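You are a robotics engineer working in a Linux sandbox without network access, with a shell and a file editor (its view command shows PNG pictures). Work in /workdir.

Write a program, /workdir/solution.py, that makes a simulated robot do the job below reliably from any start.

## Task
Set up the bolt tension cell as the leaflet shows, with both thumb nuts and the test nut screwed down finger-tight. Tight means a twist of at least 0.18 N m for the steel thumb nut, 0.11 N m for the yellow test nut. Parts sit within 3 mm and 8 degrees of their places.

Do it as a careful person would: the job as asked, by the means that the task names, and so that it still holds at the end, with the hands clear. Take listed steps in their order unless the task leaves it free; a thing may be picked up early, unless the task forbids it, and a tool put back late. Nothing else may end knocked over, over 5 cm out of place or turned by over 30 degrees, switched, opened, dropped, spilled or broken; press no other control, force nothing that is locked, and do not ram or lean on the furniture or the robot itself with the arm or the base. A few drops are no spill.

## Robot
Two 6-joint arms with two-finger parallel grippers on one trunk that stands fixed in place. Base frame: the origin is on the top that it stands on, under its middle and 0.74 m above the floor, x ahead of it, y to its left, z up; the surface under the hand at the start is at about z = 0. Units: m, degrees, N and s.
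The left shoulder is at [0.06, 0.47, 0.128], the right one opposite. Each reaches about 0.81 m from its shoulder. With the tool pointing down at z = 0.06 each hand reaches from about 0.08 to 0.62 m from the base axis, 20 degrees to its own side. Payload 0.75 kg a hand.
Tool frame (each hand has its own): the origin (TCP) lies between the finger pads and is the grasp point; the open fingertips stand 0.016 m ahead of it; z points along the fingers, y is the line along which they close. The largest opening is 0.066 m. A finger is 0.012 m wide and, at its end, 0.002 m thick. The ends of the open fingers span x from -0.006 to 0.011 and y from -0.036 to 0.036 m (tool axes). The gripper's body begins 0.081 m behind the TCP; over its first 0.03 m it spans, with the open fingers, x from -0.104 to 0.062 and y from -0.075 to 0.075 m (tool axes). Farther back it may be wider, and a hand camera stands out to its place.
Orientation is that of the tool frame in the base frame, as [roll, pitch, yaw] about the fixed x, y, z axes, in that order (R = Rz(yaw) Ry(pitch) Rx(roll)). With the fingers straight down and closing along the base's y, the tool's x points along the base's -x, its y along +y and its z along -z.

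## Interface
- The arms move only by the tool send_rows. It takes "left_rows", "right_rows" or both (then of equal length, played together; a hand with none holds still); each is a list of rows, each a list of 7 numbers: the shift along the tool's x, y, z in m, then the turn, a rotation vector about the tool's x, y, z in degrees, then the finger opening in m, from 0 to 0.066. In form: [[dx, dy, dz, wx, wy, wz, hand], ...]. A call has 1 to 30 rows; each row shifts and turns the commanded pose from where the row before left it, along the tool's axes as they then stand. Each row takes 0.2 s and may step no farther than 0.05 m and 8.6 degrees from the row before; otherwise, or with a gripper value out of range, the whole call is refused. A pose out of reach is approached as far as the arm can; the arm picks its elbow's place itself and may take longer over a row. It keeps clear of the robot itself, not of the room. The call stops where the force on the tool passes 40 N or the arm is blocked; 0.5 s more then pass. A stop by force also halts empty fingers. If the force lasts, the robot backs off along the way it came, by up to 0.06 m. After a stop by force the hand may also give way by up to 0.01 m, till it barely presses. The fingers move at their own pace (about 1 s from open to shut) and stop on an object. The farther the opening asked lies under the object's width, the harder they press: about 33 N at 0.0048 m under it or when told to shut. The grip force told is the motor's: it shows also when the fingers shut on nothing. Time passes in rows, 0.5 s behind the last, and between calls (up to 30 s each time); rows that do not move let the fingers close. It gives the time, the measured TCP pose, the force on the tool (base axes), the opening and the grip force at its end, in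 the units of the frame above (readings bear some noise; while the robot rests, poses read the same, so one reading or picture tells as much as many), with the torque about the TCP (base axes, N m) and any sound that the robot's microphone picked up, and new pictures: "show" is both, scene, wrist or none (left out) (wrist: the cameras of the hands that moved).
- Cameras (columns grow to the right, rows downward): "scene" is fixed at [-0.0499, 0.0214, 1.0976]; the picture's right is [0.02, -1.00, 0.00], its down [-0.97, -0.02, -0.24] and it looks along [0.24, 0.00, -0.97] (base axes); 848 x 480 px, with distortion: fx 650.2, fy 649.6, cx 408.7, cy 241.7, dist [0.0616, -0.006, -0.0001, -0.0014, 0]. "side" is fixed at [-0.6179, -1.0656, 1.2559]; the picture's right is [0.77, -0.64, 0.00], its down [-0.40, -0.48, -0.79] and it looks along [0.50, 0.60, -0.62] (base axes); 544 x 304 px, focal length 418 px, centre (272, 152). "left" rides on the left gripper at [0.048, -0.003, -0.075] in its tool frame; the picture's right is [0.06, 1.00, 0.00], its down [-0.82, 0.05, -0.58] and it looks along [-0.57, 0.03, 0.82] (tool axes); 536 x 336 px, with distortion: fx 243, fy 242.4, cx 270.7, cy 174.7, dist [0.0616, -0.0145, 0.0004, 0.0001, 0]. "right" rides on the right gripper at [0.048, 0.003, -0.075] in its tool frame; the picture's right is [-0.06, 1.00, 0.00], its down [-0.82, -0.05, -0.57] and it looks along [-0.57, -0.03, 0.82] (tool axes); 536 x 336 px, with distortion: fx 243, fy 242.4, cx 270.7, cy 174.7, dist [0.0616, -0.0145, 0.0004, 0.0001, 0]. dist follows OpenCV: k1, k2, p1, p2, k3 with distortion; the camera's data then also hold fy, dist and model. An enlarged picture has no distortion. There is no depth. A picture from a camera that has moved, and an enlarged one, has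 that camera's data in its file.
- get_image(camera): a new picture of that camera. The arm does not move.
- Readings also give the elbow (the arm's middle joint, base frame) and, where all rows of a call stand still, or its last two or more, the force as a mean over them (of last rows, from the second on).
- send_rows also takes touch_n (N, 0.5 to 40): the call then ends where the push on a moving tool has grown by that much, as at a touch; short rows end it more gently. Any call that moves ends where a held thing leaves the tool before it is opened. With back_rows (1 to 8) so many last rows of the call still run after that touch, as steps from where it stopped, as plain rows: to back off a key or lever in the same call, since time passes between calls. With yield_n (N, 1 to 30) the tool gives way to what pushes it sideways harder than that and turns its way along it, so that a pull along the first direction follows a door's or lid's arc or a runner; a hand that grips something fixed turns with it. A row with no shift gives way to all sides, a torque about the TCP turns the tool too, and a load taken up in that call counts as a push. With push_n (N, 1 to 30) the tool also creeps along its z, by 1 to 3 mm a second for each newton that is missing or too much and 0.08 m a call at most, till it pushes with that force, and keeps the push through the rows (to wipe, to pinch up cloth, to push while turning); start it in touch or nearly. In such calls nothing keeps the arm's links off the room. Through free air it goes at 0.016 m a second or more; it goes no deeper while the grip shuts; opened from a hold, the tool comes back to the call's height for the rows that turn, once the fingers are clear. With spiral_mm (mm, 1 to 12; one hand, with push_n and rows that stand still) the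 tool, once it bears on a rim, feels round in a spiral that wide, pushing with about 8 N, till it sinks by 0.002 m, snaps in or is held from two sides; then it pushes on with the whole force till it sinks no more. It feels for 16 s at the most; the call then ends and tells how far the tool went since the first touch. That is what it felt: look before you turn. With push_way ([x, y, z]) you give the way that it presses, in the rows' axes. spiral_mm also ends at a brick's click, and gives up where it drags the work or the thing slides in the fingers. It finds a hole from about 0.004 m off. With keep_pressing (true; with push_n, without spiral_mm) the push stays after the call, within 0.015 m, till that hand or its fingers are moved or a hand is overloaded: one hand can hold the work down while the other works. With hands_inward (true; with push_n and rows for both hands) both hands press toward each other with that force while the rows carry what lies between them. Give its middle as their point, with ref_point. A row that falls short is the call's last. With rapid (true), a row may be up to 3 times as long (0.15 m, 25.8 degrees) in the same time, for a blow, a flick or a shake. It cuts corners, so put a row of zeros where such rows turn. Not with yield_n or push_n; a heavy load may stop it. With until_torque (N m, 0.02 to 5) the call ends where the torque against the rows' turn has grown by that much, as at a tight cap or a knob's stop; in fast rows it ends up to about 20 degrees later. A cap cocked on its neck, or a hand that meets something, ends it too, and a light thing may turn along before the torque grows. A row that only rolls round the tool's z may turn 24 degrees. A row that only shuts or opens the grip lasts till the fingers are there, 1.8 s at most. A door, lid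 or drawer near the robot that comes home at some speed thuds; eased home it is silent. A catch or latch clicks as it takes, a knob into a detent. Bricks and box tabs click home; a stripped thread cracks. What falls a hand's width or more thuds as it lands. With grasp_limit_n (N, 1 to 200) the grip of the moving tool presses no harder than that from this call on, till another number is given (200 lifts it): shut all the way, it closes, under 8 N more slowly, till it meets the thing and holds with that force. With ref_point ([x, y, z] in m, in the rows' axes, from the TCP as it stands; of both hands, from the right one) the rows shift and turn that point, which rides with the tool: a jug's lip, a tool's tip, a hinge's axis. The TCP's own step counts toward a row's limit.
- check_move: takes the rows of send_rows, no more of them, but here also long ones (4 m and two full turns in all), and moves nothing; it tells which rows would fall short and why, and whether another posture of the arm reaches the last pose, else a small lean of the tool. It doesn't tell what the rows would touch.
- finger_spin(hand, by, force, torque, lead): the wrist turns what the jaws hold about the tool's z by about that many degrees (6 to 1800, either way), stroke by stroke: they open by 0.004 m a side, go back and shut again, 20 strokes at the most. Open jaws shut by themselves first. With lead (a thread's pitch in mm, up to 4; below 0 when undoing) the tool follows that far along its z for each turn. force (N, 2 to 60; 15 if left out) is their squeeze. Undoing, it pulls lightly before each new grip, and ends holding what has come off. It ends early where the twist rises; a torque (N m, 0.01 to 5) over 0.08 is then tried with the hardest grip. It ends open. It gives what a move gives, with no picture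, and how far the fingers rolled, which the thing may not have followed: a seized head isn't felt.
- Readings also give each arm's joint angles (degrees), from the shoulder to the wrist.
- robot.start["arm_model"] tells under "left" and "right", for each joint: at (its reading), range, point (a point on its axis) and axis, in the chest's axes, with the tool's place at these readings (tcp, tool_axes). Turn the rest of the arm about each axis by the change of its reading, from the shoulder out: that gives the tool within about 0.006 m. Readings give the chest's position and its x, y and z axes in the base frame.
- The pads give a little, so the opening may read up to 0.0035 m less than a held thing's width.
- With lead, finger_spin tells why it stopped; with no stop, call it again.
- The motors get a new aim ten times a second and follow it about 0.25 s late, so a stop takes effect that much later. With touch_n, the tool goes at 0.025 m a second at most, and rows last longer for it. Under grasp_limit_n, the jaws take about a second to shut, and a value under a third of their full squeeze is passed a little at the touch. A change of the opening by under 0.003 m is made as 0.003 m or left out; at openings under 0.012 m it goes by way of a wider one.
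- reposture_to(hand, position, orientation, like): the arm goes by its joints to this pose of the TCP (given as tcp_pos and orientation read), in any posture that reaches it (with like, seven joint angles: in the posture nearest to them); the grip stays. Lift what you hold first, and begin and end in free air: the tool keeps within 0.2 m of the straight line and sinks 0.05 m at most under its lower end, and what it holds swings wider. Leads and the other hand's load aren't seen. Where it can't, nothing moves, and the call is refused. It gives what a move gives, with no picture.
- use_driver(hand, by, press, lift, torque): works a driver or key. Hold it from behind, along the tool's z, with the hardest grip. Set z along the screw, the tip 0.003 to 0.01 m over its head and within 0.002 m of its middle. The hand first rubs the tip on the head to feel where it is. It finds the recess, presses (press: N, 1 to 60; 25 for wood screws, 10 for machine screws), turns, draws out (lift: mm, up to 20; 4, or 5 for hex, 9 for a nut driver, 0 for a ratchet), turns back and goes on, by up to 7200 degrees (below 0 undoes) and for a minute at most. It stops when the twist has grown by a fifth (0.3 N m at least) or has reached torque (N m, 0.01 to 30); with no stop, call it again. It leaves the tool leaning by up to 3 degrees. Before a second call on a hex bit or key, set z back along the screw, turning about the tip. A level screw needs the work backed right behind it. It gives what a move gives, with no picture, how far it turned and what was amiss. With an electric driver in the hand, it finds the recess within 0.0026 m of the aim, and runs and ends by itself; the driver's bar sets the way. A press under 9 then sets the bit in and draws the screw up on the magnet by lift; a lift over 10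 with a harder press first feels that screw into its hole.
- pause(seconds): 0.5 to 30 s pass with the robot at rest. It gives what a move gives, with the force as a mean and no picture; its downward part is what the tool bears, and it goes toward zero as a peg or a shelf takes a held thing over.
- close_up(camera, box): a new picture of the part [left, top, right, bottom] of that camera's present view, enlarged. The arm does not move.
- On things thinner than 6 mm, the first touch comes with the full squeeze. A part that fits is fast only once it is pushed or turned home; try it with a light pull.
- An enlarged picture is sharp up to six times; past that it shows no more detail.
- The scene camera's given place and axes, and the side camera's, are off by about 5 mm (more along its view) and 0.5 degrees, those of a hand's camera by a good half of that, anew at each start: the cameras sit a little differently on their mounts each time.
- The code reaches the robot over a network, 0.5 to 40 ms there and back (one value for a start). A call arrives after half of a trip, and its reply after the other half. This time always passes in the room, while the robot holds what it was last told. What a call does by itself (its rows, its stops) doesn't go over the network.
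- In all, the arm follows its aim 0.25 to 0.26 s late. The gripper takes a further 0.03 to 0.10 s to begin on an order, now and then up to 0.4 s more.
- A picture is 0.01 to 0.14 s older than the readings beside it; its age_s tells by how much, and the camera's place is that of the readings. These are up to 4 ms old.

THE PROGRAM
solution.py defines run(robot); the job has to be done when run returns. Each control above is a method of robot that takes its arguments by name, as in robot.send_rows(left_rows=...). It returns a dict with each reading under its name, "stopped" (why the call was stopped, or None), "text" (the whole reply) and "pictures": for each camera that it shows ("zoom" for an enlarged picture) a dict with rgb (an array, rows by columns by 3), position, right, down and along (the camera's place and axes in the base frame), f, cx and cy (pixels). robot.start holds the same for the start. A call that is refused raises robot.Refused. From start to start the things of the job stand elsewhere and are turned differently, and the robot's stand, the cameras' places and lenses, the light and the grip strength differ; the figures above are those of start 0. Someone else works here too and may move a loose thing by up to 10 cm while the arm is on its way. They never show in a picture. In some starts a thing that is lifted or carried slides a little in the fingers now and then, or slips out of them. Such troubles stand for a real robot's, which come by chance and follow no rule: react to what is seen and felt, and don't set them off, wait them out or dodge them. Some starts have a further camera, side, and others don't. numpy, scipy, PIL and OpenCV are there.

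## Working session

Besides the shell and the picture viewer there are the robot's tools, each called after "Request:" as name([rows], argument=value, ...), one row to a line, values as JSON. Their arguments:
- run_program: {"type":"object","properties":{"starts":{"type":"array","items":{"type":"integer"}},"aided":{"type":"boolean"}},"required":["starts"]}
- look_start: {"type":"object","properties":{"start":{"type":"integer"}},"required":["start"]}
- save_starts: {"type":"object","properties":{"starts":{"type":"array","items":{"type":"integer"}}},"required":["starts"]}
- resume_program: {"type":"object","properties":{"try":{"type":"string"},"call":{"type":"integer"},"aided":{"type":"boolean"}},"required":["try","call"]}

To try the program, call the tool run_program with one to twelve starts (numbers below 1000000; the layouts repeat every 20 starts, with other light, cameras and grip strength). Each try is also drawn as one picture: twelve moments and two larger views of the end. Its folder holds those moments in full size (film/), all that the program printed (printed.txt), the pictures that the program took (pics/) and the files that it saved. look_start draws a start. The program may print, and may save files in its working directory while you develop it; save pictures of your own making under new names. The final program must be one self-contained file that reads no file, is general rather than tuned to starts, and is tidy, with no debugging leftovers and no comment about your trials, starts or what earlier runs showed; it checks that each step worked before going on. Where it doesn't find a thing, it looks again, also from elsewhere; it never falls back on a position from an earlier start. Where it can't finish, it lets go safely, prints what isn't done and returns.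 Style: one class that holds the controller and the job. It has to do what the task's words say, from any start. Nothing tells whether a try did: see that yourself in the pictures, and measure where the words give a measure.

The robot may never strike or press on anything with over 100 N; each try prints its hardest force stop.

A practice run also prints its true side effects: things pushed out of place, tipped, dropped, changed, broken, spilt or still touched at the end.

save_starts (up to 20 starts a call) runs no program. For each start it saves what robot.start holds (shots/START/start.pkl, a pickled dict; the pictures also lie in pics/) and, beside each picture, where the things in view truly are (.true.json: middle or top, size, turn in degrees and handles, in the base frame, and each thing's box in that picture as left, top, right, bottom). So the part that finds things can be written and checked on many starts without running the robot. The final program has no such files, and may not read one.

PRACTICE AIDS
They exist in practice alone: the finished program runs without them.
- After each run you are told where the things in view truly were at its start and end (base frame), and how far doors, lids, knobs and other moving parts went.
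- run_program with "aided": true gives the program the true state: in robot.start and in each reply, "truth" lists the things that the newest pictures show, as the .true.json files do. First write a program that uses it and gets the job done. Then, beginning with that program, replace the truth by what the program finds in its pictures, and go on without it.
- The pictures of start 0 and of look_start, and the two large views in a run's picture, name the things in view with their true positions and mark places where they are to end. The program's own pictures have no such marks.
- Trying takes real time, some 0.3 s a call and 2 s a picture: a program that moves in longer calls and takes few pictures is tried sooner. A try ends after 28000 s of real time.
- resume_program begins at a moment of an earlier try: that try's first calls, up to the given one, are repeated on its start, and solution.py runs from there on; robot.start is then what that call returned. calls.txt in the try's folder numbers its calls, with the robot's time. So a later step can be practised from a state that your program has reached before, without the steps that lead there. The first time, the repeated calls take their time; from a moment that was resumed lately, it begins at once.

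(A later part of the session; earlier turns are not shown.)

```bash
cd /workdir; head -70 runs/004_start3/printed.txt | cut -c1-200
```

```text
/workdir/runs/004_start3 True
zero t 0.8 d [ 0.3 -0.2  0. ] [0.3382, -0.1073, 0.2285] [-179.4, -0.4, -180.0] [0.0, 0.4, 1.3] [52.6, 20.9, 0.0, 61.2, 0.0, 98.7, 52.5] None 0.47
time: 0.8
left_tcp_pos: [0.3116, 0.1696, 0.2295]
left_orientation: [179.6, -0.4, 180.0]
left_contact_force: [1.0, -0.5, 2.0]
left_mean force: [0.73, -0.86, 0.83]
left_moment: [0.04, 0.1, 0.01]
left_grip_width: 0.066
left_grip_force: 0.1
left_joint angles: [50.0, 6.6, 0.0, 81.4, 0.1, 92.5, 49.9]
left_elbow: [0.12, 0.3982, 0.4192]
right_tcp_pos: [0.3382, -0.1073, 0.2285]
right_orientation: [-179.4, -0.4, -180.0]
right_contact_force: [0.0, 0.4, 1.3]
right_mean force: [0.06, 0.33, 0.23]
right_moment: [-0.04, 0.06, 0.05]
right_grip_width: 0.066
right_grip_force: 0.1
right_joint angles: [52.6, 20.9, 0.0, 61.2, 0.0, 98.7, 52.5]
right_elbow: [0.1591, -0.3411, 0.3869]
right joints allow a turn about the tool's z of: [120.0, -220.0]
chest position: [-0.0001, 0.0001, 0.128]
chest axes: [[1.0, 0.0, 0.0], [0.0, 1.0, 0.0], [0.0, 0.0, 1.0]]
zero t 1.9 d [0.  0.1 0. ] [0.3382, -0.1072, 0.2285] [-179.4, -0.4, -180.0] [0.0, 0.0, 0.3] [52.6, 20.9, 0.0, 61.2, 0.0, 98.7, 52.5] None 0.67
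back,down 60 t 3.0 d [-59.9  -0.5 -66.9] [0.2783, -0.1077, 0.1616] [-178.4, -0.8, 180.0] [3.1, 4.1, 1.0] [59.0, 14.4, 0.0, 83.8, -0.1, 83.6, 58.9] None 2.69
zero t 3.8 d [-0.5  0.  -0.3] [0.2778, -0.1077, 0.1613] [-178.5, -0.8, -180.0] [3.0, 5.1, 1.2] [59.0, 14.3, 0.0, 84.0, -0.1, 83.5, 59.0] None 0.48
zero t 4.5 d [0. 0. 0.] [0.2778, -0.1077, 0.1613] [-178.5, -0.8, -180.0] [2.6, 3.6, 1.8] [59.0, 14.3, 0.0, 84.0, -0.1, 83.5, 59.0] None 0.47
ax0 1mm t 5.2 d [-0.1 -0.1  0. ] [0.2777, -0.1078, 0.1613] [-178.5, -0.8, -180.0] [1.5, 3.7, 0.2] [59.0, 14.3, 0.0, 84.0, -0.1, 83.5, 59.0] None 0.49
ax0 1mm t 6.0 d [-0.9  0.4  0.2] [0.2768, -0.1074, 0.1615] [-178.5, -0.8, -179.9] [1.8, 1.8, -1.0] [59.1, 14.2, 0.0, 84.0, -0.1, 83.5, 59.0] None 0.74
ax0 1mm t 6.7 d [-0.3  0.1  0.1] [0.2765, -0.1073, 0.1616] [-178.5, -0.8, -179.9] [2.4, 4.4, 0.0] [59.2, 14.2, 0.0, 84.0, -0.1, 83.5, 59.0] None 0.46
ax0 1mm t 7.5 d [-0.4  0.   0. ] [0.2761, -0.1073, 0.1616] [-178.5, -0.8, -179.9] [2.6, 4.3, 0.0] [59.2, 14.2, 0.0, 84.1, -0.1, 83.5, 59.1] None 0.48
ax0 1mm t 8.2 d [-1.   0.3  0.1] [0.2751, -0.107, 0.1617] [-178.5, -0.8, -179.9] [2.7, 4.2, 1.4] [59.4, 14.1, 0.0, 84.1, -0.1, 83.4, 59.3] None 0.48
ax0 1mm t 8.9 d [-1.2 -0.8  0. ] [0.2739, -0.1078, 0.1617] [-178.4, -0.8, -180.0] [2.6, 5.2, 1.3] [59.5, 13.9, 0.0, 84.4, 0.0, 83.4, 59.4] None 0.49
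ax0 -1mm t 9.7 d [-0.9  0.4  0.1] [0.273, -0.1074, 0.1618] [-178.4, -0.8, -180.0] [1.5, 2.7, -0.1] [59.6, 13.9, 0.0, 84.4, 0.0, 83.4, 59.5] None 0.48
ax0 -1mm t 10.4 d [0.  0.  0.1] [0.273, -0.1074, 0.1619] [-178.5, -0.8, 180.0] [0.5, 1.9, 0.0] [59.6, 13.9, 0.0, 84.4, 0.0, 83.4, 59.5] None 0.49
ax0 -1mm t 11.1 d [ 0.3 -0.1  0.3] [0.2733, -0.1075, 0.1622] [-178.5, -0.8, 180.0] [0.1, -0.1, -2.2] [59.5, 13.9, 0.0, 84.4, 0.0, 83.5, 59.5] None 0.72
ax0 -1mm t 11.9 d [0.2 0.1 0.3] [0.2735, -0.1074, 0.1625] [-178.5, -0.8, 180.0] [-0.1, -1.0, -1.8] [59.5, 13.8, 0.0, 84.4, 0.0, 83.5, 59.5] None 0.49
ax0 -1mm t 12.6 d [1.  0.6 2.1] [0.2745, -0.1068, 0.1646] [-178.7, -0.7, 180.0] [-1.2, -1.5, -1.9] [59.4, 13.8, 0.0, 84.0, 0.0, 83.6, 59.4] None 0.5
ax0 -1mm t 13.3 d [ 1.3 -0.2  0.6] [0.2758, -0.107, 0.1652] [-178.8, -0.6, -179.9] [-1.7, -1.6, -2.0] [59.3, 13.8, 0.0, 83.9, 0.0, 83.7, 59.2] None 0.47
ax1 1mm t 14.1 d [0.1 0.  0.2] [0.2759, -0.107, 0.1654] [-178.8, -0.6, -179.9] [-1.0, -0.4, -1.3] [59.3, 13.8, 0.0, 83.8, 0.0, 83.7, 59.2] None 0.46
ax1 1mm t 14.8 d [0.1 0.2 0.3] [0.276, -0.1068, 0.1657] [-178.9, -0.6, -179.9] [-2.5, -1.8, -1.4] [59.3, 13.8, 0.0, 83.8, 0.0, 83.7, 59.2] None 0.45
ax1 1mm t 15.5 d [0.2 0.6 0.7] [0.2762, -0.1062, 0.1664] [-179.0, -0.5, -179.9] [-0.9, -1.6, -1.1] [59.3, 13.8, 0.0, 83.6, 0.0, 83.7, 59.2] None 0.46
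ax1 1mm t 16.3 d [0.7 0.9 1.5] [0.2769, -0.1053, 0.1679] [-179.3, -0.4, -179.9] [-1.8, -2.9, -1.7] [59.3, 13.8, 0.0, 83.3, 0.0, 83.7, 59.2] None 0.73
ax1 1mm t 17.0 d [0.1 0.4 0.7] [0.277, -0.1049, 0.1686] [-179.4, -0.3, -179.9] [-1.9, -3.5, -2.1] [59.3, 13.8, 0.0, 83.2, 0.0, 83.7, 59.2] None 0.46
ax1 1mm t 17.8 d [0.1 1.  2. ] [0.2771, -0.1039, 0.1706] [-179.5, -0.2, -179.9] [-0.9, -3.4, -1.9] [59.4, 13.8, 0.0, 82.8, 0.0, 83.9, 59.2] None 0.47
ax1 -1mm t 18.5 d [0.  0.2 0.3] [0.2771, -0.1037, 0.1709] [-179.5, -0.2, -179.9] [-1.0, -0.6, 0.8] [59.4, 13.8, 0.0, 82.7, 0.0, 83.9, 59.3] None 0.45
ax1 -1mm t 19.2 d [-0.1 -0.2  0. ] [0.277, -0.1039, 0.1709] [-179.5, -0.2, -179.9] [-1.5, -1.4, -0.3] [59.4, 13.9, 0.0, 82.7, 0.0, 84.0, 59.3] None 0.46
ax1 -1mm t 20.0 d [0.1 0.  0. ] [0.2771, -0.1039, 0.1709] [-179.5, -0.2, -179.9] [0.4, -0.1, 0.1] [59.4, 13.9, 0.0, 82.7, 0.0, 84.0, 59.3] None 0.44
ax1 -1mm t 20.7 d [-0.2 -0.4 -0.3] [0.2769, -0.1043, 0.1706] [-179.4, -0.3, -179.9] [1.5, 2.6, 1.0] [59.4, 13.8, 0.0, 82.9, 0.0, 84.0, 59.3] None 0.44
ax1 -1mm t 21.4 d [ 0.1 -0.2 -0.2] [0.277, -0.1045, 0.1704] [-179.3, -0.3, -179.9] [0.8, 2.2, 1.4] [59.3, 13.8, 0.0, 82.9, 0.0, 84.0, 59.2] None 0.69
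ax1 -1mm t 22.2 d [-0.1 -1.2 -1.3] [0.2769, -0.1057, 0.1691] [-179.2, -0.4, -179.9] [0.6, 3.6, 1.4] [59.2, 13.8, 0.0, 83.1, 0.0, 84.0, 59.1] None 0.45
ax2 1mm t 22.9 d [ 0.  -0.4 -0.4] [0.2769, -0.1061, 0.1687] [-179.1, -0.5, -179.9] [1.3, 3.4, 0.8] [59.2, 13.8, 0.0, 83.2, 0.0, 84.0, 59.1] None 0.45
ax2 1mm t 23.6 d [ 0.5 -0.2 -1.3] [0.2774, -0.1063, 0.1674] [-179.1, -0.5, -179.9] [0.7, 3.2, 0.8] [59.2, 13.8, 0.0, 83.5, 0.0, 83.7, 59.0] None 0.44
ax2 1mm t 24.4 d [-0.3  0.1 -1. ] [0.2771, -0.1062, 0.1664] [-179.2, -0.4, -179.9] [2.0, 2.6, 1.9] [59.2, 13.8, 0.0, 83.6, 0.0, 83.5, 59.0] None 0.47
ax2 1mm t 25.1 d [ 0.1  0.1 -0.1] [0.2772, -0.1061, 0.1663] [-179.3, -0.4, -179.9] [0.8, 1.9, 0.9] [59.2, 13.8, 0.0, 83.7, 0.0, 83.4, 59.0] None 0.48
ax2 1mm t 25.9 d [ 0.4  0.4 -0.8] [0.2776, -0.1057, 0.1655] [-179.4, -0.3, -179.9] [2.2, 2.3, 1.1] [59.2, 13.8, 0.0, 83.8, 0.0, 83.0, 59.0] None 0.47
ax2 1mm t 26.6 d [-0.1 -0.1 -0.2] [0.2775, -0.1058, 0.1653] [-179.4, -0.3, -179.9] [1.8, 2.5, 0.7] [59.2, 13.8, 0.0, 83.9, 0.0, 83.0, 59.0] None 0.72
ax2 -1mm t 27.3 d [ 0.  -0.1 -0.1] [0.2775, -0.1059, 0.1652] [-179.4, -0.3, -179.9] [1.0, 2.0, -0.2] [59.2, 13.8, 0.0, 83.9, 0.0, 83.0, 59.0] None 0.48
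ax2 -1mm t 28.1 d [ 0.  -0.1 -0.1] [0.2775, -0.106, 0.1651] [-179.4, -0.3, -179.9] [0.6, 0.0, 0.5] [59.2, 13.8, 0.0, 83.9, 0.0, 83.0, 59.0] None 0.45
ax2 -1mm t 28.8 d [0.  0.  0.1] [0.2775, -0.106, 0.1652] [-179.4, -0.3, -179.9] [0.8, 0.5, 0.0] [59.1, 13.8, 0.0, 83.9, 0.0, 83.0, 59.0] None 0.45
ax2 -1mm t 29.5 d [ 0.  -0.6 -0.1] [0.2775, -0.1066, 0.1651] [-179.2, -0.4, -180.0] [1.1, 0.9, -0.3] [59.1, 13.8, 0.0, 83.9, 0.0, 83.2, 59.0] None 0.48
ax2 -1mm t 30.3 d [-0.2 -0.4  0. ] [0.2773, -0.107, 0.1651] [-179.1, -0.5, -180.0] [-0.2, 1.3, -1.5] [59.1, 13.8, 0.0, 83.9, 0.0, 83.3, 59.0] None 0.46
ax2 -1mm t 31.0 d [-0.1 -0.1  0.1] [0.2772, -0.1071, 0.1652] [-179.1, -0.5, -180.0] [-0.4, 1.5, 0.1] [59.1, 13.8, 0.0, 83.9, 0.0, 83.3, 59.0] None 0.47
ax0 10mm t 31.7 d [-8.9 -0.4 -4. ] [0.2683, -0.1075, 0.1612] [-178.4, -0.9, 180.0] [3.2, 4.5, 0.6] [60.1, 13.5, 0.0, 85.1, 0.0, 83.3, 60.0] None 0.69
ax0 -10mm t 32.5 d [ 6.7 -2.3  1.5] [0.275, -0.1098, 0.1627] [-178.6, -0.8, -179.9] [-1.0, -1.4, -2.2] [59.2, 13.5, 0.0, 84.8, 0.0, 83.3, 59.1] None 0.49
ax1 10mm t 33.2 d [2.5 7.9 8.5] [0.2775, -0.1019, 0.1712] [-179.7, -0.1, -179.9] [-2.1, -3.9, -2.6] [59.5, 14.0, 0.0, 82.4, 0.0, 83.9, 59.4] None 0.47
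ax1 -10mm t 33.9 d [-0.8 -4.4 -5.8] [0.2767, -0.1063, 0.1654] [-178.8, -0.7, -179.9] [1.1, 3.4, 1.5] [59.2, 14.1, 0.0, 83.6, 0.0, 83.8, 59.1] None 0.47
ax2 10mm t 34.7 d [ 1.2 -1.1 -7.3] [0.2779, -0.1074, 0.1581] [-179.0, -0.5, -179.9] [1.2, 2.6, 1.8] [59.0, 14.0, 0.0, 85.0, 0.0, 82.1, 58.9] None 0.47
ax2 -10mm t 35.4 d [-0.5 -1.5  3.6] [0.2774, -0.1089, 0.1617] [-178.5, -0.8, -179.9] [-0.6, -0.7, -2.0] [59.0, 14.0, 0.0, 84.3, 0.0, 83.4, 58.8] None 0.46
```

```bash
mkdir -p /workdir/dev; cd /workdir; cat > dev/basic.py <<'EOF'
import numpy as np, cv2, pickle, time
from scipy.spatial.transform import Rotation as Ro
def T_(R,p):
    T=np.eye(4); T[:3,:3]=R; T[:3,3]=p; return T
def rot(v): return Ro.from_rotvec(v).as_matrix()
def rlog(R): return Ro.from_matrix(R).as_rotvec()
def down(yaw=0,pitch=0,roll=0):
    return rot([0,0,np.radians(yaw)])@rot([0,np.radians(pitch),0])@rot([np.radians(roll),0,0])@np.diag([-1.,1,-1])
def pose(r,h): return T_(Ro.from_euler('xyz',r[h+'_orientation'],degrees=True).as_matrix(),r[h+'_tcp_pos'])
class Bot:
    def __init__(s,robot):
        s.r=robot; s.last=robot.start; s.log=[dict(tag='start',reply=robot.start)]
        s.cmd={h:pose(robot.start,h) for h in('left','right')}
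        s.open={h:0.066 for h in s.cmd}
    def rows(s,h,T,step=0.04,turn=7,n=None):
        A=s.cmd[h]; w=rlog(A[:3,:3].T@T[:3,:3]); d=T[:3,3]-A[:3,3]
        n=n or max(1,int(np.ceil(max(np.linalg.norm(d)/step,np.degrees(np.linalg.norm(w))/turn))))
        return [[*map(float,(A[:3,:3]@rot(w*i/n)).T@d/n),*map(float,np.degrees(w/n)),s.open[h]] for i in range(n)]
    def go(s,h,T,tag='',step=0.04,turn=7,n=None,**k):
        rows=s.rows(h,T,step,turn,n)
        while rows:
            r=s.r.send_rows(**{h+'_rows':rows[:30]},**(k if len(rows)<=30 else {})); rows=rows[30:]
        s.cmd[h]=T.copy(); s.last=r
        s.log.append(dict(tag=tag,hand=h,cmd=T.copy(),reply=r))
        if r['stopped']: print('STOP',tag,r['stopped'])
        return r
    def zoom(s,cam,box,tag=''):
        r=s.r.close_up(camera=cam,box=[float(b) for b in box]); s.log.append(dict(tag=tag,cam=cam,box=box,reply=r)); return r['pictures']['zoom']
    def image(s,cam,tag=''):
        r=s.r.get_image(camera=cam); s.log.append(dict(tag=tag,cam=cam,reply=r)); return r['pictures'][cam]
    def save(s): pickle.dump(s.log,open('log.pkl','wb'))
def project(p,X):
    R=np.array([p['right'],p['down'],p['along']]); c=(np.atleast_2d(X)-p['position'])@R.T
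    x=c[:,:2]/c[:,2:]
    if 'dist' in p:
        r2=(x**2).sum(1,keepdims=True); x=x*(1+p['dist'][0]*r2+p['dist'][1]*r2**2)
    return x*p['f']+[p['cx'],p['cy']]
EOF
cat > solution.py <<'EOF'
import sys; sys.path.insert(0,'/workdir/dev')
from basic import *
def run(robot):
    b=Bot(robot); rng=np.random.default_rng(1); t0=time.time()
    tr=robot.start['truth']; yb=[t for t in tr if t['name']=='tension cell base'][0]['centre'][1]
    park={'left':T_(down(45),[0.25,0.68,0.25]),'right':T_(down(-45),[0.25,-0.68,0.25])}
    for h in park: b.go(h,park[h],'park')
    sc=b.image('scene','scene'); tr=b.log[-1]['reply']['truth']
    for t in tr:
        if t['name'] in('tension cell work board','tension cell leaflet','orange cloth'): continue
        u,v=project(sc,t['centre'])[0]
        b.zoom('scene',[u-70,v-40,u+70,v+40],t['name'])
    print('scene',time.time()-t0)
    for h,sg in(('left',1),('right',-1)):
        for i in range(36):
            yaw=rng.uniform(-60,60)-sg*20
            if i<18: aim=np.array([0.31,yb,0.03])+rng.normal(size=3)*[.02,.03,0]
            else: aim=np.array([rng.uniform(.2,.42),yb+sg*rng.uniform(.1,.38),0.012])
            z=rng.uniform(0.135,0.22)
            R=down(yaw,rng.uniform(-5,20),rng.uniform(-8,8))
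            ray=R@np.array([-0.3,0,0.95]); cam=aim-ray*(z+0.075-aim[2])/-ray[2]
            p=cam-R@[0.048,0,-0.075]
            b.go(h,T_(R,p),'cal',show='wrist')
        b.go(h,T_(park[h][:3,:3],[.3,sg*.4,.25]),'park');b.go(h,park[h],'park')
        print(h,time.time()-t0,b.last['time'])
    b.save()
EOF
```

```text
(no output)
```

Request:
run_program(starts=[3,12,17], aided=true)

```text
start 3: the program ran to its end; ended at 154 s after 90 calls; force stops 0; side effects: none; picture: runs/005_start3/film.png
truly, at the start (base frame, m): bolt head holder middle [0.193, -0.027, 0.024], turned 88.0 degrees; yellow test bolt middle [0.42, 0.163, 0.046], turned -161.0 degrees; load cell ring middle [0.365, 0.286, 0.023], turned 18.0 degrees; cell spacer sleeve middle [0.232, 0.029, 0.031], turned -40.0 degrees; cell spacer sleeve middle [0.224, -0.384, 0.031], turned -50.0 degrees; bearing plate middle [0.365, -0.235, 0.025], turned -90.0 degrees; brass bolt bush middle [0.342, 0.349, 0.024], turned 26.0 degrees; hardened washer middle [0.27, -0.185, 0.023], turned -90.0 degrees; steel thumb nut middle [0.295, 0.362, 0.02], turned 126.0 degrees; steel thumb nut middle [0.259, -0.327, 0.02], turned -42.0 degrees; yellow test nut middle [0.415, -0.266, 0.017], turned -95.0 degrees; tension cell base middle [0.31, -0.035, 0.05], turned -90.0 degrees; tension cell work board middle [0.31, -0.035, 0.013], turned -90.0 degrees; tension cell leaflet middle [0.545, -0.035, 0.133], turned -90.0 degrees
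truly, at the end (base frame, m): bolt head holder middle [0.193, -0.027, 0.024], turned 88.0 degrees; yellow test bolt middle [0.42, 0.163, 0.046], turned -161.0 degrees; load cell ring middle [0.365, 0.286, 0.023], turned 18.0 degrees; cell spacer sleeve middle [0.232, 0.029, 0.031], turned -40.0 degrees; cell spacer sleeve middle [0.224, -0.384, 0.031], turned -50.0 degrees; bearing plate middle [0.365, -0.235, 0.025], turned -90.0 degrees; brass bolt bush middle [0.342, 0.349, 0.024], turned 26.0 degrees; hardened washer middle [0.27, -0.185, 0.023], turned -90.0 degrees; steel thumb nut middle [0.295, 0.362, 0.02], turned 126.0 degrees; steel thumb nut middle [0.259, -0.327, 0.02], turned -42.0 degrees; yellow test nut middle [0.415, -0.266, 0.017], turned -95.0 degrees; orange cloth middle [0.279, -0.532, 0.022], its own corners [[0.346, -0.505, 0.017], [0.326, -0.617, 0.022], [0.333, -0.561, 0.052], [0.242, -0.446, 0.001]], 22% lying open
scene 10.892014741897583
left 73.35014057159424 81.2
right 131.9014446735382 154.3

start 12: the program ran to its end; ended at 146 s after 90 calls; force stops 1, the hardest at 52 N; side effects: anvil cloth was pushed out of place; picture: runs/005_start12/film.png
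truly, at the start (base frame, m): bolt head holder middle [0.343, 0.206, 0.024], turned -168.0 degrees; yellow test bolt middle [0.394, 0.19, 0.046], turned 144.0 degrees; load cell ring middle [0.311, 0.398, 0.023], turned -112.0 degrees; cell spacer sleeve middle [0.193, 0.028, 0.031], turned 24.0 degrees; cell spacer sleeve middle [0.259, -0.244, 0.031], turned -54.0 degrees; bearing plate middle [0.365, -0.185, 0.025], turned -90.0 degrees; brass bolt bush middle [0.402, 0.378, 0.024], turned -99.0 degrees; hardened washer middle [0.27, -0.135, 0.023], turned -90.0 degrees; steel thumb nut middle [0.298, 0.338, 0.02], turned 47.0 degrees; steel thumb nut middle [0.324, -0.306, 0.02], turned -156.0 degrees; yellow test nut middle [0.389, -0.367, 0.017], turned 24.0 degrees; tension cell base middle [0.31, 0.015, 0.05], turned -90.0 degrees; tension cell work board middle [0.31, 0.015, 0.013], turned -90.0 degrees; tension cell leaflet middle [0.545, 0.015, 0.133], turned -90.0 degrees
truly, at the end (base frame, m): bolt head holder middle [0.367, 0.083, 0.024], turned -165.0 degrees; yellow test bolt middle [0.419, 0.07, 0.046], turned 146.0 degrees; load cell ring middle [0.326, 0.274, 0.023], turned -110.0 degrees; cell spacer sleeve middle [0.226, -0.101, 0.031], turned 27.0 degrees; cell spacer sleeve middle [0.305, -0.37, 0.031], turned -51.0 degrees; bearing plate middle [0.437, -0.292, 0.024], turned -71.0 degrees; brass bolt bush middle [0.418, 0.258, 0.024], turned -97.0 degrees; hardened washer middle [0.311, -0.261, 0.023], turned -87.0 degrees; steel thumb nut middle [0.316, 0.213, 0.02], turned 50.0 degrees; steel thumb nut middle [0.373, -0.429, 0.02], turned -154.0 degrees; yellow test nut middle [0.441, -0.487, 0.017], turned 27.0 degrees; tension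 cell leaflet middle [0.564, 0.013, 0.133], turned -87.0 degrees; tension cell base middle [0.344, -0.109, 0.05], turned -87.0 degrees; tension cell work board middle [0.344, -0.108, 0.013], turned -87.0 degrees
scene 10.677011728286743
left 70.96771931648254 79.3
STOP cal stopped in row 7 (right hand): the arm was blocked (hand on something outside); the commanded pose is now the measured one
STOP cal stopped in row 5 (right hand): the force on the tool passed its limit at 52 N (the readings are from after the stop); the commanded pose is now the measured one
right 152.0072717666626 145.9

start 17: the program ran to its end; ended at 153 s after 90 calls; force stops 0; side effects: none; picture: runs/005_start17/film.png
truly, at the start (base frame, m): bolt head holder middle [0.245, 0.255, 0.024], turned 66.0 degrees; yellow test bolt middle [0.384, -0.125, 0.046], turned -5.0 degrees; load cell ring middle [0.398, 0.219, 0.023], turned 85.0 degrees; cell spacer sleeve middle [0.29, 0.16, 0.031], turned -52.0 degrees; cell spacer sleeve middle [0.24, -0.369, 0.031], turned -149.0 degrees; bearing plate middle [0.365, -0.235, 0.025], turned -90.0 degrees; brass bolt bush middle [0.405, 0.322, 0.024], turned 116.0 degrees; hardened washer middle [0.27, -0.185, 0.023], turned -90.0 degrees; steel thumb nut middle [0.265, 0.345, 0.02], turned 16.0 degrees; steel thumb nut middle [0.217, -0.28, 0.02], turned 51.0 degrees; yellow test nut middle [0.363, -0.382, 0.017], turned -154.0 degrees; tension cell base middle [0.31, -0.035, 0.05], turned -90.0 degrees; tension cell work board middle [0.31, -0.035, 0.013], turned -90.0 degrees; tension cell leaflet middle [0.549, -0.03, 0.133], turned -90.0 degrees
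truly, at the end (base frame, m): bolt head holder middle [0.245, 0.255, 0.024], turned 66.0 degrees; yellow test bolt middle [0.384, -0.125, 0.046], turned -5.0 degrees; load cell ring middle [0.398, 0.219, 0.023], turned 85.0 degrees; cell spacer sleeve middle [0.29, 0.16, 0.031], turned -52.0 degrees; cell spacer sleeve middle [0.24, -0.369, 0.031], turned -149.0 degrees; bearing plate middle [0.365, -0.235, 0.025], turned -90.0 degrees; brass bolt bush middle [0.405, 0.322, 0.024], turned 116.0 degrees; hardened washer middle [0.27, -0.185, 0.023], turned -90.0 degrees; steel thumb nut middle [0.265, 0.345, 0.02], turned 16.0 degrees; steel thumb nut middle [0.217, -0.28, 0.02], turned 51.0 degrees; yellow test nut middle [0.363, -0.382, 0.017], turned -154.0 degrees; orange cloth middle [0.279, -0.532, 0.022], its own corners [[0.346, -0.505, 0.017], [0.326, -0.617, 0.022], [0.333, -0.561, 0.052], [0.242, -0.446, 0.001]], 22% lying open
scene 10.781275749206543
left 73.37133264541626 80.4
right 134.0565025806427 153.5
```

```bash
cd /workdir; tail -n 5 runs/00[567]*/printed.txt
```

```text
==> runs/005_start12/printed.txt <==
scene 10.677011728286743
left 70.96771931648254 79.3
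STOP cal stopped in row 7 (right hand): the arm was blocked (hand on something outside); the commanded pose is now the measured one
STOP cal stopped in row 5 (right hand): the force on the tool passed its limit at 52 N (the readings are from after the stop); the commanded pose is now the measured one
right 152.0072717666626 145.9

==> runs/005_start17/printed.txt <==
scene 10.781275749206543
left 73.37133264541626 80.4
right 134.0565025806427 153.5

==> runs/005_start3/printed.txt <==
scene 10.892014741897583
left 73.35014057159424 81.2
right 131.9014446735382 154.3
```

View /workdir/runs/005_start12/film.png

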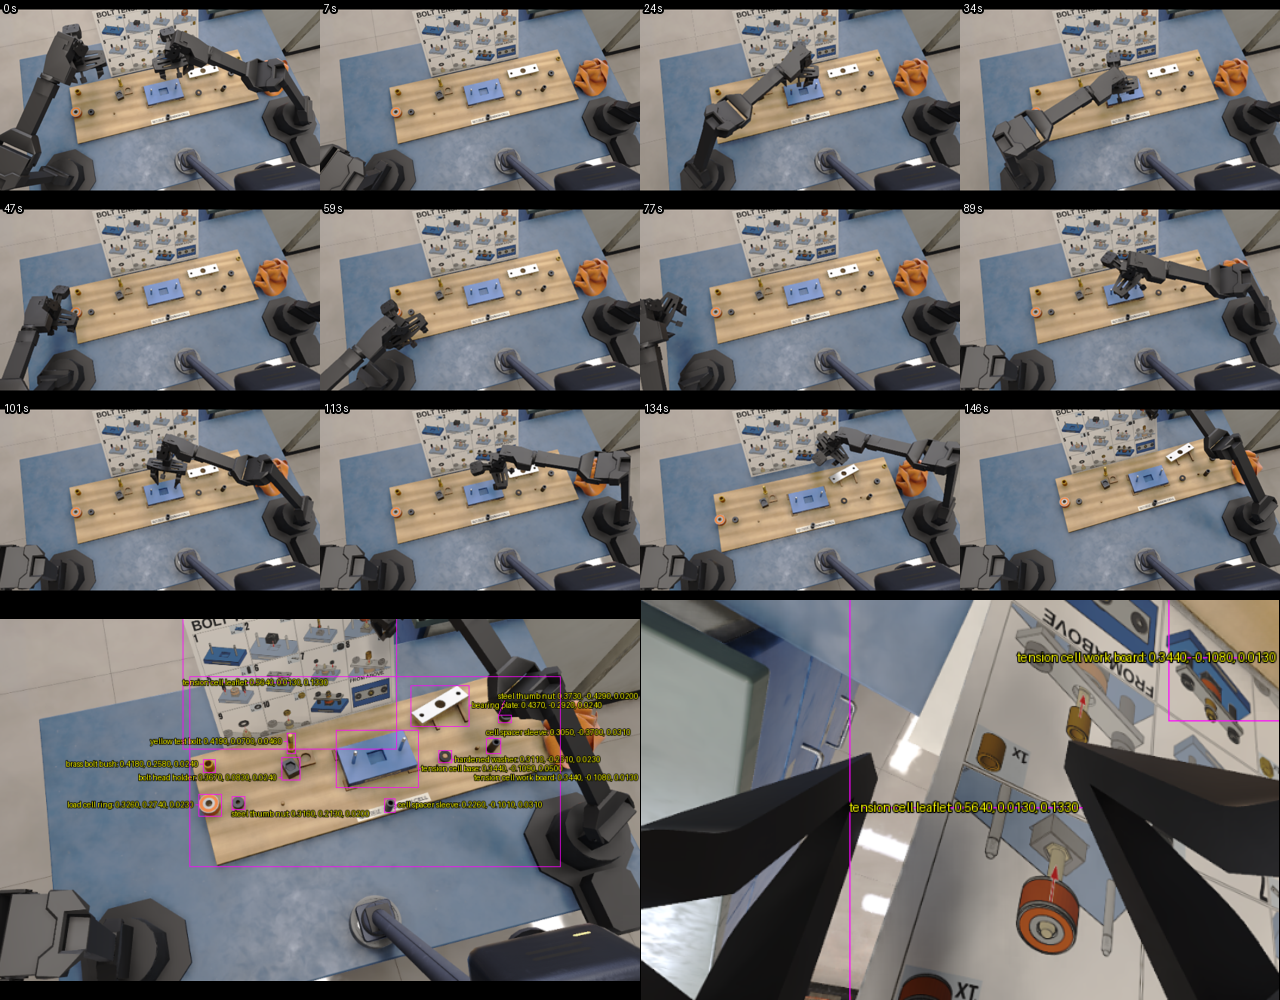

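```bash
cd /workdir; cat > tmp/a.py <<'EOF'
import sys; sys.path.insert(0,'dev')
from basic import *
np.set_printoptions(precision=3,suppress=True,linewidth=200)
L=pickle.load(open('runs/005_start12/log.pkl','rb'))
for i,e in enumerate(L):
    if e['reply']['stopped']:
        for e in L[i-1:i+1]:
            r=e['reply'];print(i,e['cmd'][:3,3],Ro.from_matrix(e['cmd'][:3,:3]).as_euler('xyz',degrees=True),r['right_tcp_pos'],r['right_orientation'],r['right_joint angles'],r['right_contact_force'])
L=pickle.load(open('runs/005_start3/log.pkl','rb'))
for e in L[14:50]:
    if e['tag']=='cal':
        r=e['reply'];h=e['hand'];P=pose(r,h);print(e['cmd'][:3,3],(P[:3,3]-e['cmd'][:3,3])*1000,np.degrees(rlog(P[:3,:3]@e['cmd'][:3,:3].T)),r[h+'_joint angles'],r[h+'_contact_force'])
EOF
python3 tmp/a.py
```

```text
72 [ 0.358 -0.373  0.192] [-179.071    0.984 -120.689] [0.404, 0.0288, 0.075] [-172.8, -2.7, -59.4] [57.3, 61.7, 0.0, 17.8, -5.7, 95.3, -64.3] [-3.4, -4.5, -1.3]
72 [ 0.306 -0.192  0.192] [-177.654   -0.098 -167.268] [0.3784, 0.0114, 0.0607] [-168.0, 0.2, -98.1] [60.3, 47.6, 0.0, 48.2, -11.3, 79.8, -20.0] [-4.5, -6.0, -0.8]
75 [ 0.367 -0.313  0.218] [-179.635    0.065 -177.105] [0.3465, 0.0247, 0.0704] [-173.0, -9.4, -91.7] [63.5, 64.7, 0.0, 13.1, -10.9, 107.6, -28.2] [-0.7, -1.5, 1.7]
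75 [ 0.335 -0.16   0.138] [ 177.768   -6.915 -173.698] [0.2891, -0.0001, 0.0507] [-170.5, -9.1, -94.7] [68.5, 42.9, 0.0, 58.9, -11.8, 84.2, -15.8] [-1.9, -7.0, 0.4]
[ 0.319 -0.035  0.158] [-0.179 38.703  7.496] [-0.304 -0.518  3.895] [60.9, 54.5, 0.0, 14.0, 0.1, 118.6, 45.9] [-2.2, 2.5, 0.8]
[ 0.299 -0.029  0.178] [ -0.373  35.895 -10.589] [1.45  0.177 3.82 ] [63.6, 44.1, 0.0, 33.6, -2.3, 109.1, 35.7] [4.4, -8.7, 3.5]
[ 0.308 -0.033  0.151] [ -4.224  36.586 -11.9  ] [1.428 0.254 3.483] [63.7, 41.2, 0.0, 44.3, -3.5, 99.0, 23.0] [4.1, -7.5, 1.0]
[0.342 0.003 0.19 ] [-4.938 37.618  5.339] [-0.252 -1.2    3.357] [55.4, 42.0, 0.0, 32.1, 4.8, 112.6, 14.2] [-3.8, 7.1, -2.8]
[0.299 0.017 0.194] [-1.842 34.039 -8.53 ] [1.084 0.285 3.761] [62.9, 36.3, 0.0, 45.0, -6.2, 110.7, 3.7] [3.4, -6.1, 1.3]
[ 0.301 -0.105  0.179] [ -3.787 127.094  16.727] [-3.473 -6.15  13.472] [64.2, 50.1, 0.0, 17.1, -6.4, 123.8, -0.2] [0.5, 0.1, 1.0]
[ 0.257 -0.023  0.2  ] [-21.697 115.793  -1.616] [-1.742 -5.319 13.232] [69.6, 10.1, 0.0, 83.2, -9.7, 85.7, 35.0] [2.1, -5.3, 1.0]
[ 0.295 -0.073  0.154] [-11.01  126.058  14.589] [-3.12  -5.978 12.696] [65.4, 23.3, 0.0, 69.3, -8.5, 87.7, 80.9] [-2.7, 5.5, -1.7]
[ 0.323 -0.073  0.128] [ -8.814 129.832  21.721] [-3.625 -6.322 12.748] [55.3, 24.0, 0.0, 71.9, 7.5, 81.4, 89.7] [1.3, -0.8, 1.9]
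[ 0.334 -0.025  0.192] [-22.89  133.912   1.908] [-1.764 -5.104 13.108] [47.7, 10.5, 0.0, 84.8, 17.0, 78.0, 78.6] [3.5, -3.5, 1.5]
[ 0.312 -0.075  0.129] [ -6.248 131.08   16.367] [-3.426 -5.753 13.99 ] [58.9, 31.2, 0.0, 60.7, 1.1, 95.3, 50.2] [-3.2, 5.5, -1.8]
[ 0.286 -0.073  0.2  ] [-12.794 124.974  -3.101] [-1.451 -5.04  13.271] [64.4, 24.2, 0.0, 62.1, -3.3, 95.9, 96.7] [-0.8, -0.3, -2.0]
[ 0.338 -0.062  0.154] [-14.534 135.998  17.477] [-3.229 -5.886 13.684] [56.0, 29.6, 0.0, 58.5, 0.9, 98.9, -1.9] [-3.4, 5.0, -1.6]
[ 0.319 -0.046  0.136] [-13.36  129.08    1.738] [-1.513 -4.978 13.123] [55.7, 23.5, 0.0, 74.6, 4.4, 85.8, 36.0] [3.7, -5.7, 1.5]
[ 0.333 -0.046  0.179] [-19.79  133.725   0.886] [-1.551 -4.841 12.661] [51.3, 18.7, 0.0, 74.7, 12.1, 85.4, 70.0] [2.6, -3.1, 0.5]
[ 0.271 -0.066  0.16 ] [ -8.711 119.654   0.226] [-1.601 -4.869 13.759] [66.4, 15.7, 0.0, 82.6, -5.6, 74.0, 66.3] [2.5, -5.2, 0.2]
[ 0.336 -0.03   0.163] [-22.019 134.666   4.65 ] [-2.104 -5.428 12.815] [51.6, 15.6, 0.0, 81.3, 8.1, 80.7, 74.5] [-0.3, 1.5, -2.2]
[ 0.333 -0.064  0.17 ] [-16.692 139.512  16.451] [-2.819 -5.275 13.772] [55.5, 16.5, 0.0, 76.3, 3.5, 79.0, 59.1] [-2.0, 2.6, -0.8]
[0.248 0.14  0.155] [-56.699 106.418  -5.207] [-3.016 -5.687 14.244] [65.3, -12.0, 0.0, 118.9, -7.7, 80.4, 25.5] [2.7, -3.0, -0.3]
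[0.4   0.275 0.175] [-97.962 139.337  -0.105] [-3.547 -5.89  12.799] [6.0, -13.2, 0.0, 115.7, 8.8, 88.0, 29.4] [-2.6, -0.8, -1.3]
[0.193 0.21  0.155] [-67.779  93.894 -10.432] [-3.684 -5.864 14.142] [76.4, -37.1, 0.0, 139.0, -7.3, 73.5, 72.4] [0.3, -2.0, 1.3]
[0.238 0.25  0.181] [-87.153 103.631 -17.495] [-2.904 -5.729 12.692] [59.8, -39.2, 0.0, 136.1, -5.7, 85.7, 87.7] [0.5, -0.3, -3.0]
[0.283 0.304 0.137] [-93.667 109.644  -8.605] [-3.974 -6.373 13.536] [15.6, -36.1, 0.0, 141.5, 5.6, 80.9, -3.7] [0.1, -0.9, 1.9]
[0.272 0.281 0.157] [-92.408 112.145 -13.026] [-3.921 -5.964 13.431] [30.9, -31.5, 0.0, 136.3, 1.3, 87.6, 10.8] [-1.7, 1.1, -1.4]
[0.34  0.165 0.158] [-70.477 132.947   1.894] [-3.16  -5.393 12.697] [27.8, -13.1, 0.0, 119.1, 16.2, 78.5, 39.7] [-3.6, 1.3, -1.2]
[0.35  0.16  0.186] [-69.045 134.839  -5.217] [-2.445 -4.202 13.527] [35.8, -18.0, 0.0, 118.1, 3.7, 73.4, 86.9] [0.6, 0.4, -1.6]
[0.169 0.201 0.216] [-75.771  88.469 -15.528] [-3.383 -6.059 13.786] [84.9, -32.8, 0.0, 125.2, -4.7, 88.7, 79.4] [0.1, -2.7, 1.5]
[0.23  0.307 0.135] [-90.361  99.069 -17.366] [-3.65  -5.906 13.33 ] [53.7, -50.5, 0.0, 149.9, -7.7, 81.8, 41.6] [0.8, -2.0, 1.8]
[0.393 0.238 0.196] [-95.674 144.124  -1.726] [-3.752 -5.998 13.473] [20.3, -17.0, 0.0, 114.4, 0.0, 86.5, -14.6] [-2.4, 0.2, -1.0]
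[0.198 0.204 0.162] [-67.708  96.151 -13.568] [-3.207 -5.485 13.59 ] [64.3, -40.4, 0.0, 140.2, 3.1, 69.6, 88.1] [2.1, -2.0, 0.6]
[0.309 0.163 0.195] [-70.486 123.672  -2.294] [-3.837 -5.461 13.526] [50.7, -16.0, 0.0, 114.1, -6.3, 86.9, 11.4] [-2.2, 2.2, -1.7]
[0.298 0.163 0.201] [-67.285 120.64   -2.607] [-2.778 -5.259 13.341] [46.3, -27.3, 0.0, 122.7, 1.4, 73.5, 67.0] [2.2, -1.6, 2.5]
[0.309 0.3   0.173] [-95.921 118.118  -9.04 ] [-3.552 -6.056 12.819] [-0.6, -43.4, 0.0, 139.3, 15.8, 79.5, 45.3] [2.2, 0.3, 1.3]
[0.373 0.21  0.137] [-77.142 135.535   2.36 ] [-3.769 -5.665 13.823] [27.9, -6.1, 0.0, 115.2, 0.2, 83.7, -15.1] [-2.0, 1.5, -1.2]
[0.212 0.293 0.16 ] [-90.591  93.59  -16.299] [-3.919 -5.892 13.72 ] [52.5, -62.8, 0.0, 148.8, 0.7, 81.2, 46.9] [1.7, -1.9, 1.3]
```

```bash
cd /workdir
cat > tmp/a.py <<'EOF'
import sys; sys.path.insert(0,'dev')
from basic import *
np.set_printoptions(precision=3,suppress=True,linewidth=200)
for run in ('005_start3','005_start17'):
  L=pickle.load(open(f'runs/{run}/log.pkl','rb'))
  st=L[0]['reply']
  for h in('left','right'):
    m=st['arm_model'][h]; idx=[0,1,3,4,5,6]
    pt=np.array(m['point'])[idx]+st['chest position']; ax=np.array(m['axis'])[idx]; at=np.array(m['at'])[idx]
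    M=T_(np.array(m['tool_axes']).T,np.array(m['tcp'])+st['chest position'])
    def fk(q):
        T=np.eye(4)
        for p,a,d in zip(pt,ax,np.radians(q-at)):
            R=rot(a/np.linalg.norm(a)*d); T=T@T_(R,p-R@p)
        return T@M
    E=[]
    for e in L:
        if e.get('hand')==h:
            r=e['reply'];P=pose(r,h);F=fk(np.array(r[h+'_joint angles'])[idx])
            E.append(np.r_[(P-F)[:3,3]*1000,np.degrees(rlog(P[:3,:3]@F[:3,:3].T))])
    print(h,np.mean(E,0),np.std(E,0))
    T=np.eye(4)
    for p,a,d in zip(pt,ax,np.radians(-at)):
        print('   ',(T@np.r_[p,1])[:3].round(4),T[:3,:3]@a)
        R=rot(a/np.linalg.norm(a)*d); T=T@T_(R,p-R@p)
    print((T@M).round(4))
for e in L[14:30]:
    print([l for l in e['reply']['text'].split('\n') if not any(l.startswith(k) for k in('left_','right_','time','chest','truth'))])
EOF
python3 tmp/a.py | cut -c1-400
```

```text
left [ 0.154 -0.129  0.009 -0.006 -0.002  0.006] [0.216 0.235 0.264 0.059 0.04  0.055]
    [0.06 0.47 0.08] [ 0.  0. -1.]
    [0.06  0.47  0.128] [0. 1. 0.]
    [0.119 0.47  0.428] [ 0.  1. -0.]
    [0.119 0.47  0.628] [-0. -0. -1.]
    [0.119 0.47  0.728] [-0.  1. -0.]
    [0.119 0.47  0.833] [-0. -0. -1.]
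[[ 1.     0.001 -0.001  0.119]
 [-0.001  1.     0.     0.47 ]
 [ 0.001  0.     1.     0.928]
 [ 0.     0.     0.     1.   ]]
right [ 0.124 -0.018  0.079  0.019 -0.015  0.003] [0.195 0.195 0.249 0.046 0.06  0.047]
    [ 0.06 -0.47  0.08] [0. 0. 1.]
    [ 0.06  -0.47   0.128] [0. 1. 0.]
    [ 0.119 -0.47   0.428] [ 0.  1. -0.]
    [ 0.119 -0.47   0.628] [ 0. -0.  1.]
    [ 0.119 -0.47   0.728] [0. 1. 0.]
    [ 0.119 -0.47   0.833] [0. 0. 1.]
[[ 1.    -0.001 -0.001  0.119]
 [ 0.001  1.     0.    -0.47 ]
 [ 0.001  0.     1.     0.928]
 [ 0.     0.     0.     1.   ]]
left [ 0.154  0.126 -0.017  0.001  0.004  0.005] [0.264 0.176 0.217 0.045 0.051 0.055]
    [0.06 0.47 0.08] [ 0.  0. -1.]
    [0.06  0.47  0.128] [0. 1. 0.]
    [0.119 0.47  0.428] [0. 1. 0.]
    [0.119 0.47  0.628] [-0.  0. -1.]
    [0.119 0.47  0.728] [0. 1. 0.]
    [0.119 0.47  0.833] [-0. -0. -1.]
[[ 1.     0.001 -0.001  0.119]
 [-0.001  1.     0.     0.47 ]
 [ 0.001 -0.     1.     0.928]
 [ 0.     0.     0.     1.   ]]
right [ 0.101  0.088  0.054  0.012 -0.006 -0.001] [0.193 0.195 0.241 0.048 0.06  0.047]
    [ 0.06 -0.47  0.08] [0. 0. 1.]
    [ 0.06  -0.47   0.128] [-0.  1.  0.]
    [ 0.119 -0.47   0.428] [-0.  1. -0.]
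    [ 0.119 -0.47   0.628] [-0.  0.  1.]
    [ 0.119 -0.47   0.728] [ 0.  1. -0.]
    [ 0.119 -0.47   0.833] [0. 0. 1.]
[[ 1.    -0.001 -0.001  0.119]
 [ 0.001  1.     0.    -0.47 ]
 [ 0.001 -0.     1.     0.928]
 [ 0.     0.     0.     1.   ]]
['6.08 times; it has an f, cx and cy of its own']
['left hand out of reach, approached as far as the arm can: row 19 (row 19: the arm is stretched; short by 0.037 m and 3.0 degrees)', "left joints allow a turn about the tool's z of: [220.0, -130.0]"]
["left joints allow a turn about the tool's z of: [210.0, -140.0]"]
["left joints allow a turn about the tool's z of: [190.0, -150.0]"]
["left joints allow a turn about the tool's z of: [190.0, -160.0]"]
["left joints allow a turn about the tool's z of: [170.0, -170.0]"]
['left hand out of reach, approached as far as the arm can: row 2 (row 2: joint 5 at its end (1 is at the shoulder); short by 0.03 m and 4.0 degrees)', "left joints allow a turn about the tool's z of: [170.0, -170.0]"]
["left joints allow a turn about the tool's z of: [210.0, -140.0]"]
["left joints allow a turn about the tool's z of: [250.0, -90.0]"]
["left joints allow a turn about the tool's z of: [260.0, -80.0]"]
["left joints allow a turn about the tool's z of: [250.0, -90.0]"]
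["left joints allow a turn about the tool's z of: [220.0, -120.0]"]
["left joints allow a turn about the tool's z of: [270.0, -70.0]"]
["left joints allow a turn about the tool's z of: [170.0, -170.0]"]
["left joints allow a turn about the tool's z of: [210.0, -130.0]"]
["left joints allow a turn about the tool's z of: [240.0, -100.0]"]
```

```bash
cd /workdir; cat >> dev/basic.py <<'EOF'
def Rz(a): c,s=np.cos(a),np.sin(a); return np.array([[c,-s,0],[s,c,0],[0,0,1.]])
def Ry(a): c,s=np.cos(a),np.sin(a); return np.array([[c,0,s],[0,1.,0],[-s,0,c]])
SH={'left':np.array([.06,.47,.128]),'right':np.array([.06,-.47,.128])}
SG={'left':np.array([-1,1,1,-1,1,-1.]),'right':np.ones(6)}
def frames(h,q):
    R1=Rz(q[0]);R2=R1@Ry(q[1]);E=SH[h]+R2@[.0595,0,.3];R3=R2@Ry(q[2]);W=E+R3[:,2]*.3
    R4=R3@Rz(q[3]);R5=R4@Ry(q[4]);R6=R5@Rz(q[5])
    return T_(R6,W+R6[:,2]*.2),[SH[h],SH[h],E,W,W,W],[R1[:,2],R2[:,1],R3[:,1],R4[:,2],R5[:,1],R6[:,2]]
def fk(h,q): return frames(h,q)[0]
def jac(h,q):
    T,P,A=frames(h,q); return np.array([np.r_[np.cross(a,T[:3,3]-p),a] for p,a in zip(P,A)]).T
def ik(h,T):
    w=T[:3,3]-T[:3,2]*.2-SH[h]; q1=np.arctan2(w[1],w[0]); r=np.hypot(w[0],w[1]); L=np.hypot(.0595,.3); b=np.arctan2(.0595,.3)
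    c=(w@w-L*L-.09)/(2*L*.3)
    if abs(c)>1: return None
    g=np.arccos(c); q2=np.arctan2(r,w[2])-np.arctan2(.3*np.sin(g),L+.3*c)-b; q3=g+b
    M=(Rz(q1)@Ry(q2+q3)).T@T[:3,:3]
    return np.array([q1,q2,q3,np.arctan2(M[1,2],M[0,2]),np.arccos(M[2,2]),np.arctan2(M[2,1],-M[2,0])])
def reach(h,T):
    q=ik(h,T)
    return q is not None and np.degrees(q[2])>25 and np.degrees(q[2])<165 and np.degrees(q[4])<122 and abs(np.degrees(q[5]))<170 and -100<np.degrees(q[1])<67
def qread(r,h): return np.radians(np.array(r[h+'_joint angles'])[[0,1,3,4,5,6]])*SG[h]
def rep(b,h,T,tag=''):
    r=b.r.reposture_to(hand=h,position=[float(v) for v in T[:3,3]],orientation=[float(v) for v in Ro.from_matrix(T[:3,:3]).as_euler('xyz',degrees=True)])
    b.cmd[h]=T.copy(); b.last=r; b.log.append(dict(tag=tag,hand=h,cmd=T.copy(),reply=r)); return r
def extra(r): return [l for l in r['text'].split('\n') if not any(l.startswith(k) for k in('left_','right_','time','chest','truth','left joints','right joints'))]
EOF
cat > solution.py <<'EOF'
import sys; sys.path.insert(0,'/workdir/dev')
from basic import *
np.set_printoptions(precision=2,suppress=True,linewidth=200)
def run(robot):
    b=Bot(robot); rng=np.random.default_rng(1); t0=time.time()
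    tr=robot.start['truth']; yb=[t for t in tr if t['name']=='tension cell base'][0]['centre'][1]
    park={'left':T_(down(45),[0.25,0.68,0.25]),'right':T_(down(-45),[0.25,-0.68,0.25])}
    for h in park:
        T=b.cmd[h].copy(); T[2,3]+=0.005
        t=b.last['time']; r=rep(b,h,T,'rep'); print('rep',r['time']-t,extra(r),np.degrees(ik(h,T)-ik(h,pose(r,h))))
        b.go(h,park[h],'park')
    sc=b.image('scene','scene'); tr=b.log[-1]['reply']['truth']
    for t in tr:
        if t['name'] in('tension cell work board','tension cell leaflet','orange cloth'): continue
        u,v=project(sc,t['centre'])[0]
        b.zoom('scene',[u-70,v-40,u+70,v+40],t['name'])
    for h,sg in(('left',1),('right',-1)):
        n=0
        while n<44:
            yaw=rng.uniform(-70,70)-sg*30
            if n<22: aim=np.array([0.31,yb,0.03])+rng.normal(size=3)*[.02,.03,0]
            else: aim=np.array([rng.uniform(.2,.42),yb+sg*rng.uniform(.1,.38),0.012])
            z=rng.uniform(0.13,0.2)
            R=down(yaw,rng.uniform(-5,20),rng.uniform(-8,8))
            ray=R@np.array([-0.3,0,0.95]); cam=aim-ray*(z+0.075-aim[2])/-ray[2]
            T=T_(R,cam-R@[0.048,0,-0.075])
            if not reach(h,T) or T[0,3]>0.40 or T[0,3]<0.15: continue
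            n+=1
            r=b.go(h,T,'move')
            if extra(r): print(extra(r))
            b.zoom(h,[0,0,536,336],'cal')
        for o in (0.066,0.044,0.022,0.0):
            b.open[h]=o; b.go(h,T_(down(-sg*40),[.2,yb+sg*.25,.13]),'finger'); b.go(h,b.cmd[h],'finger',n=4)
            b.zoom(h,[0,0,536,336],'finger'); b.zoom(h,[268-134,40,268+134,208],'finger2')
        b.open[h]=0.066
        b.go(h,T_(park[h][:3,:3],[.3,sg*.4,.25]),'park');b.go(h,park[h],'park')
        print(h,time.time()-t0,b.last['time'])
    b.save()
EOF
```

```text
(no output)
```

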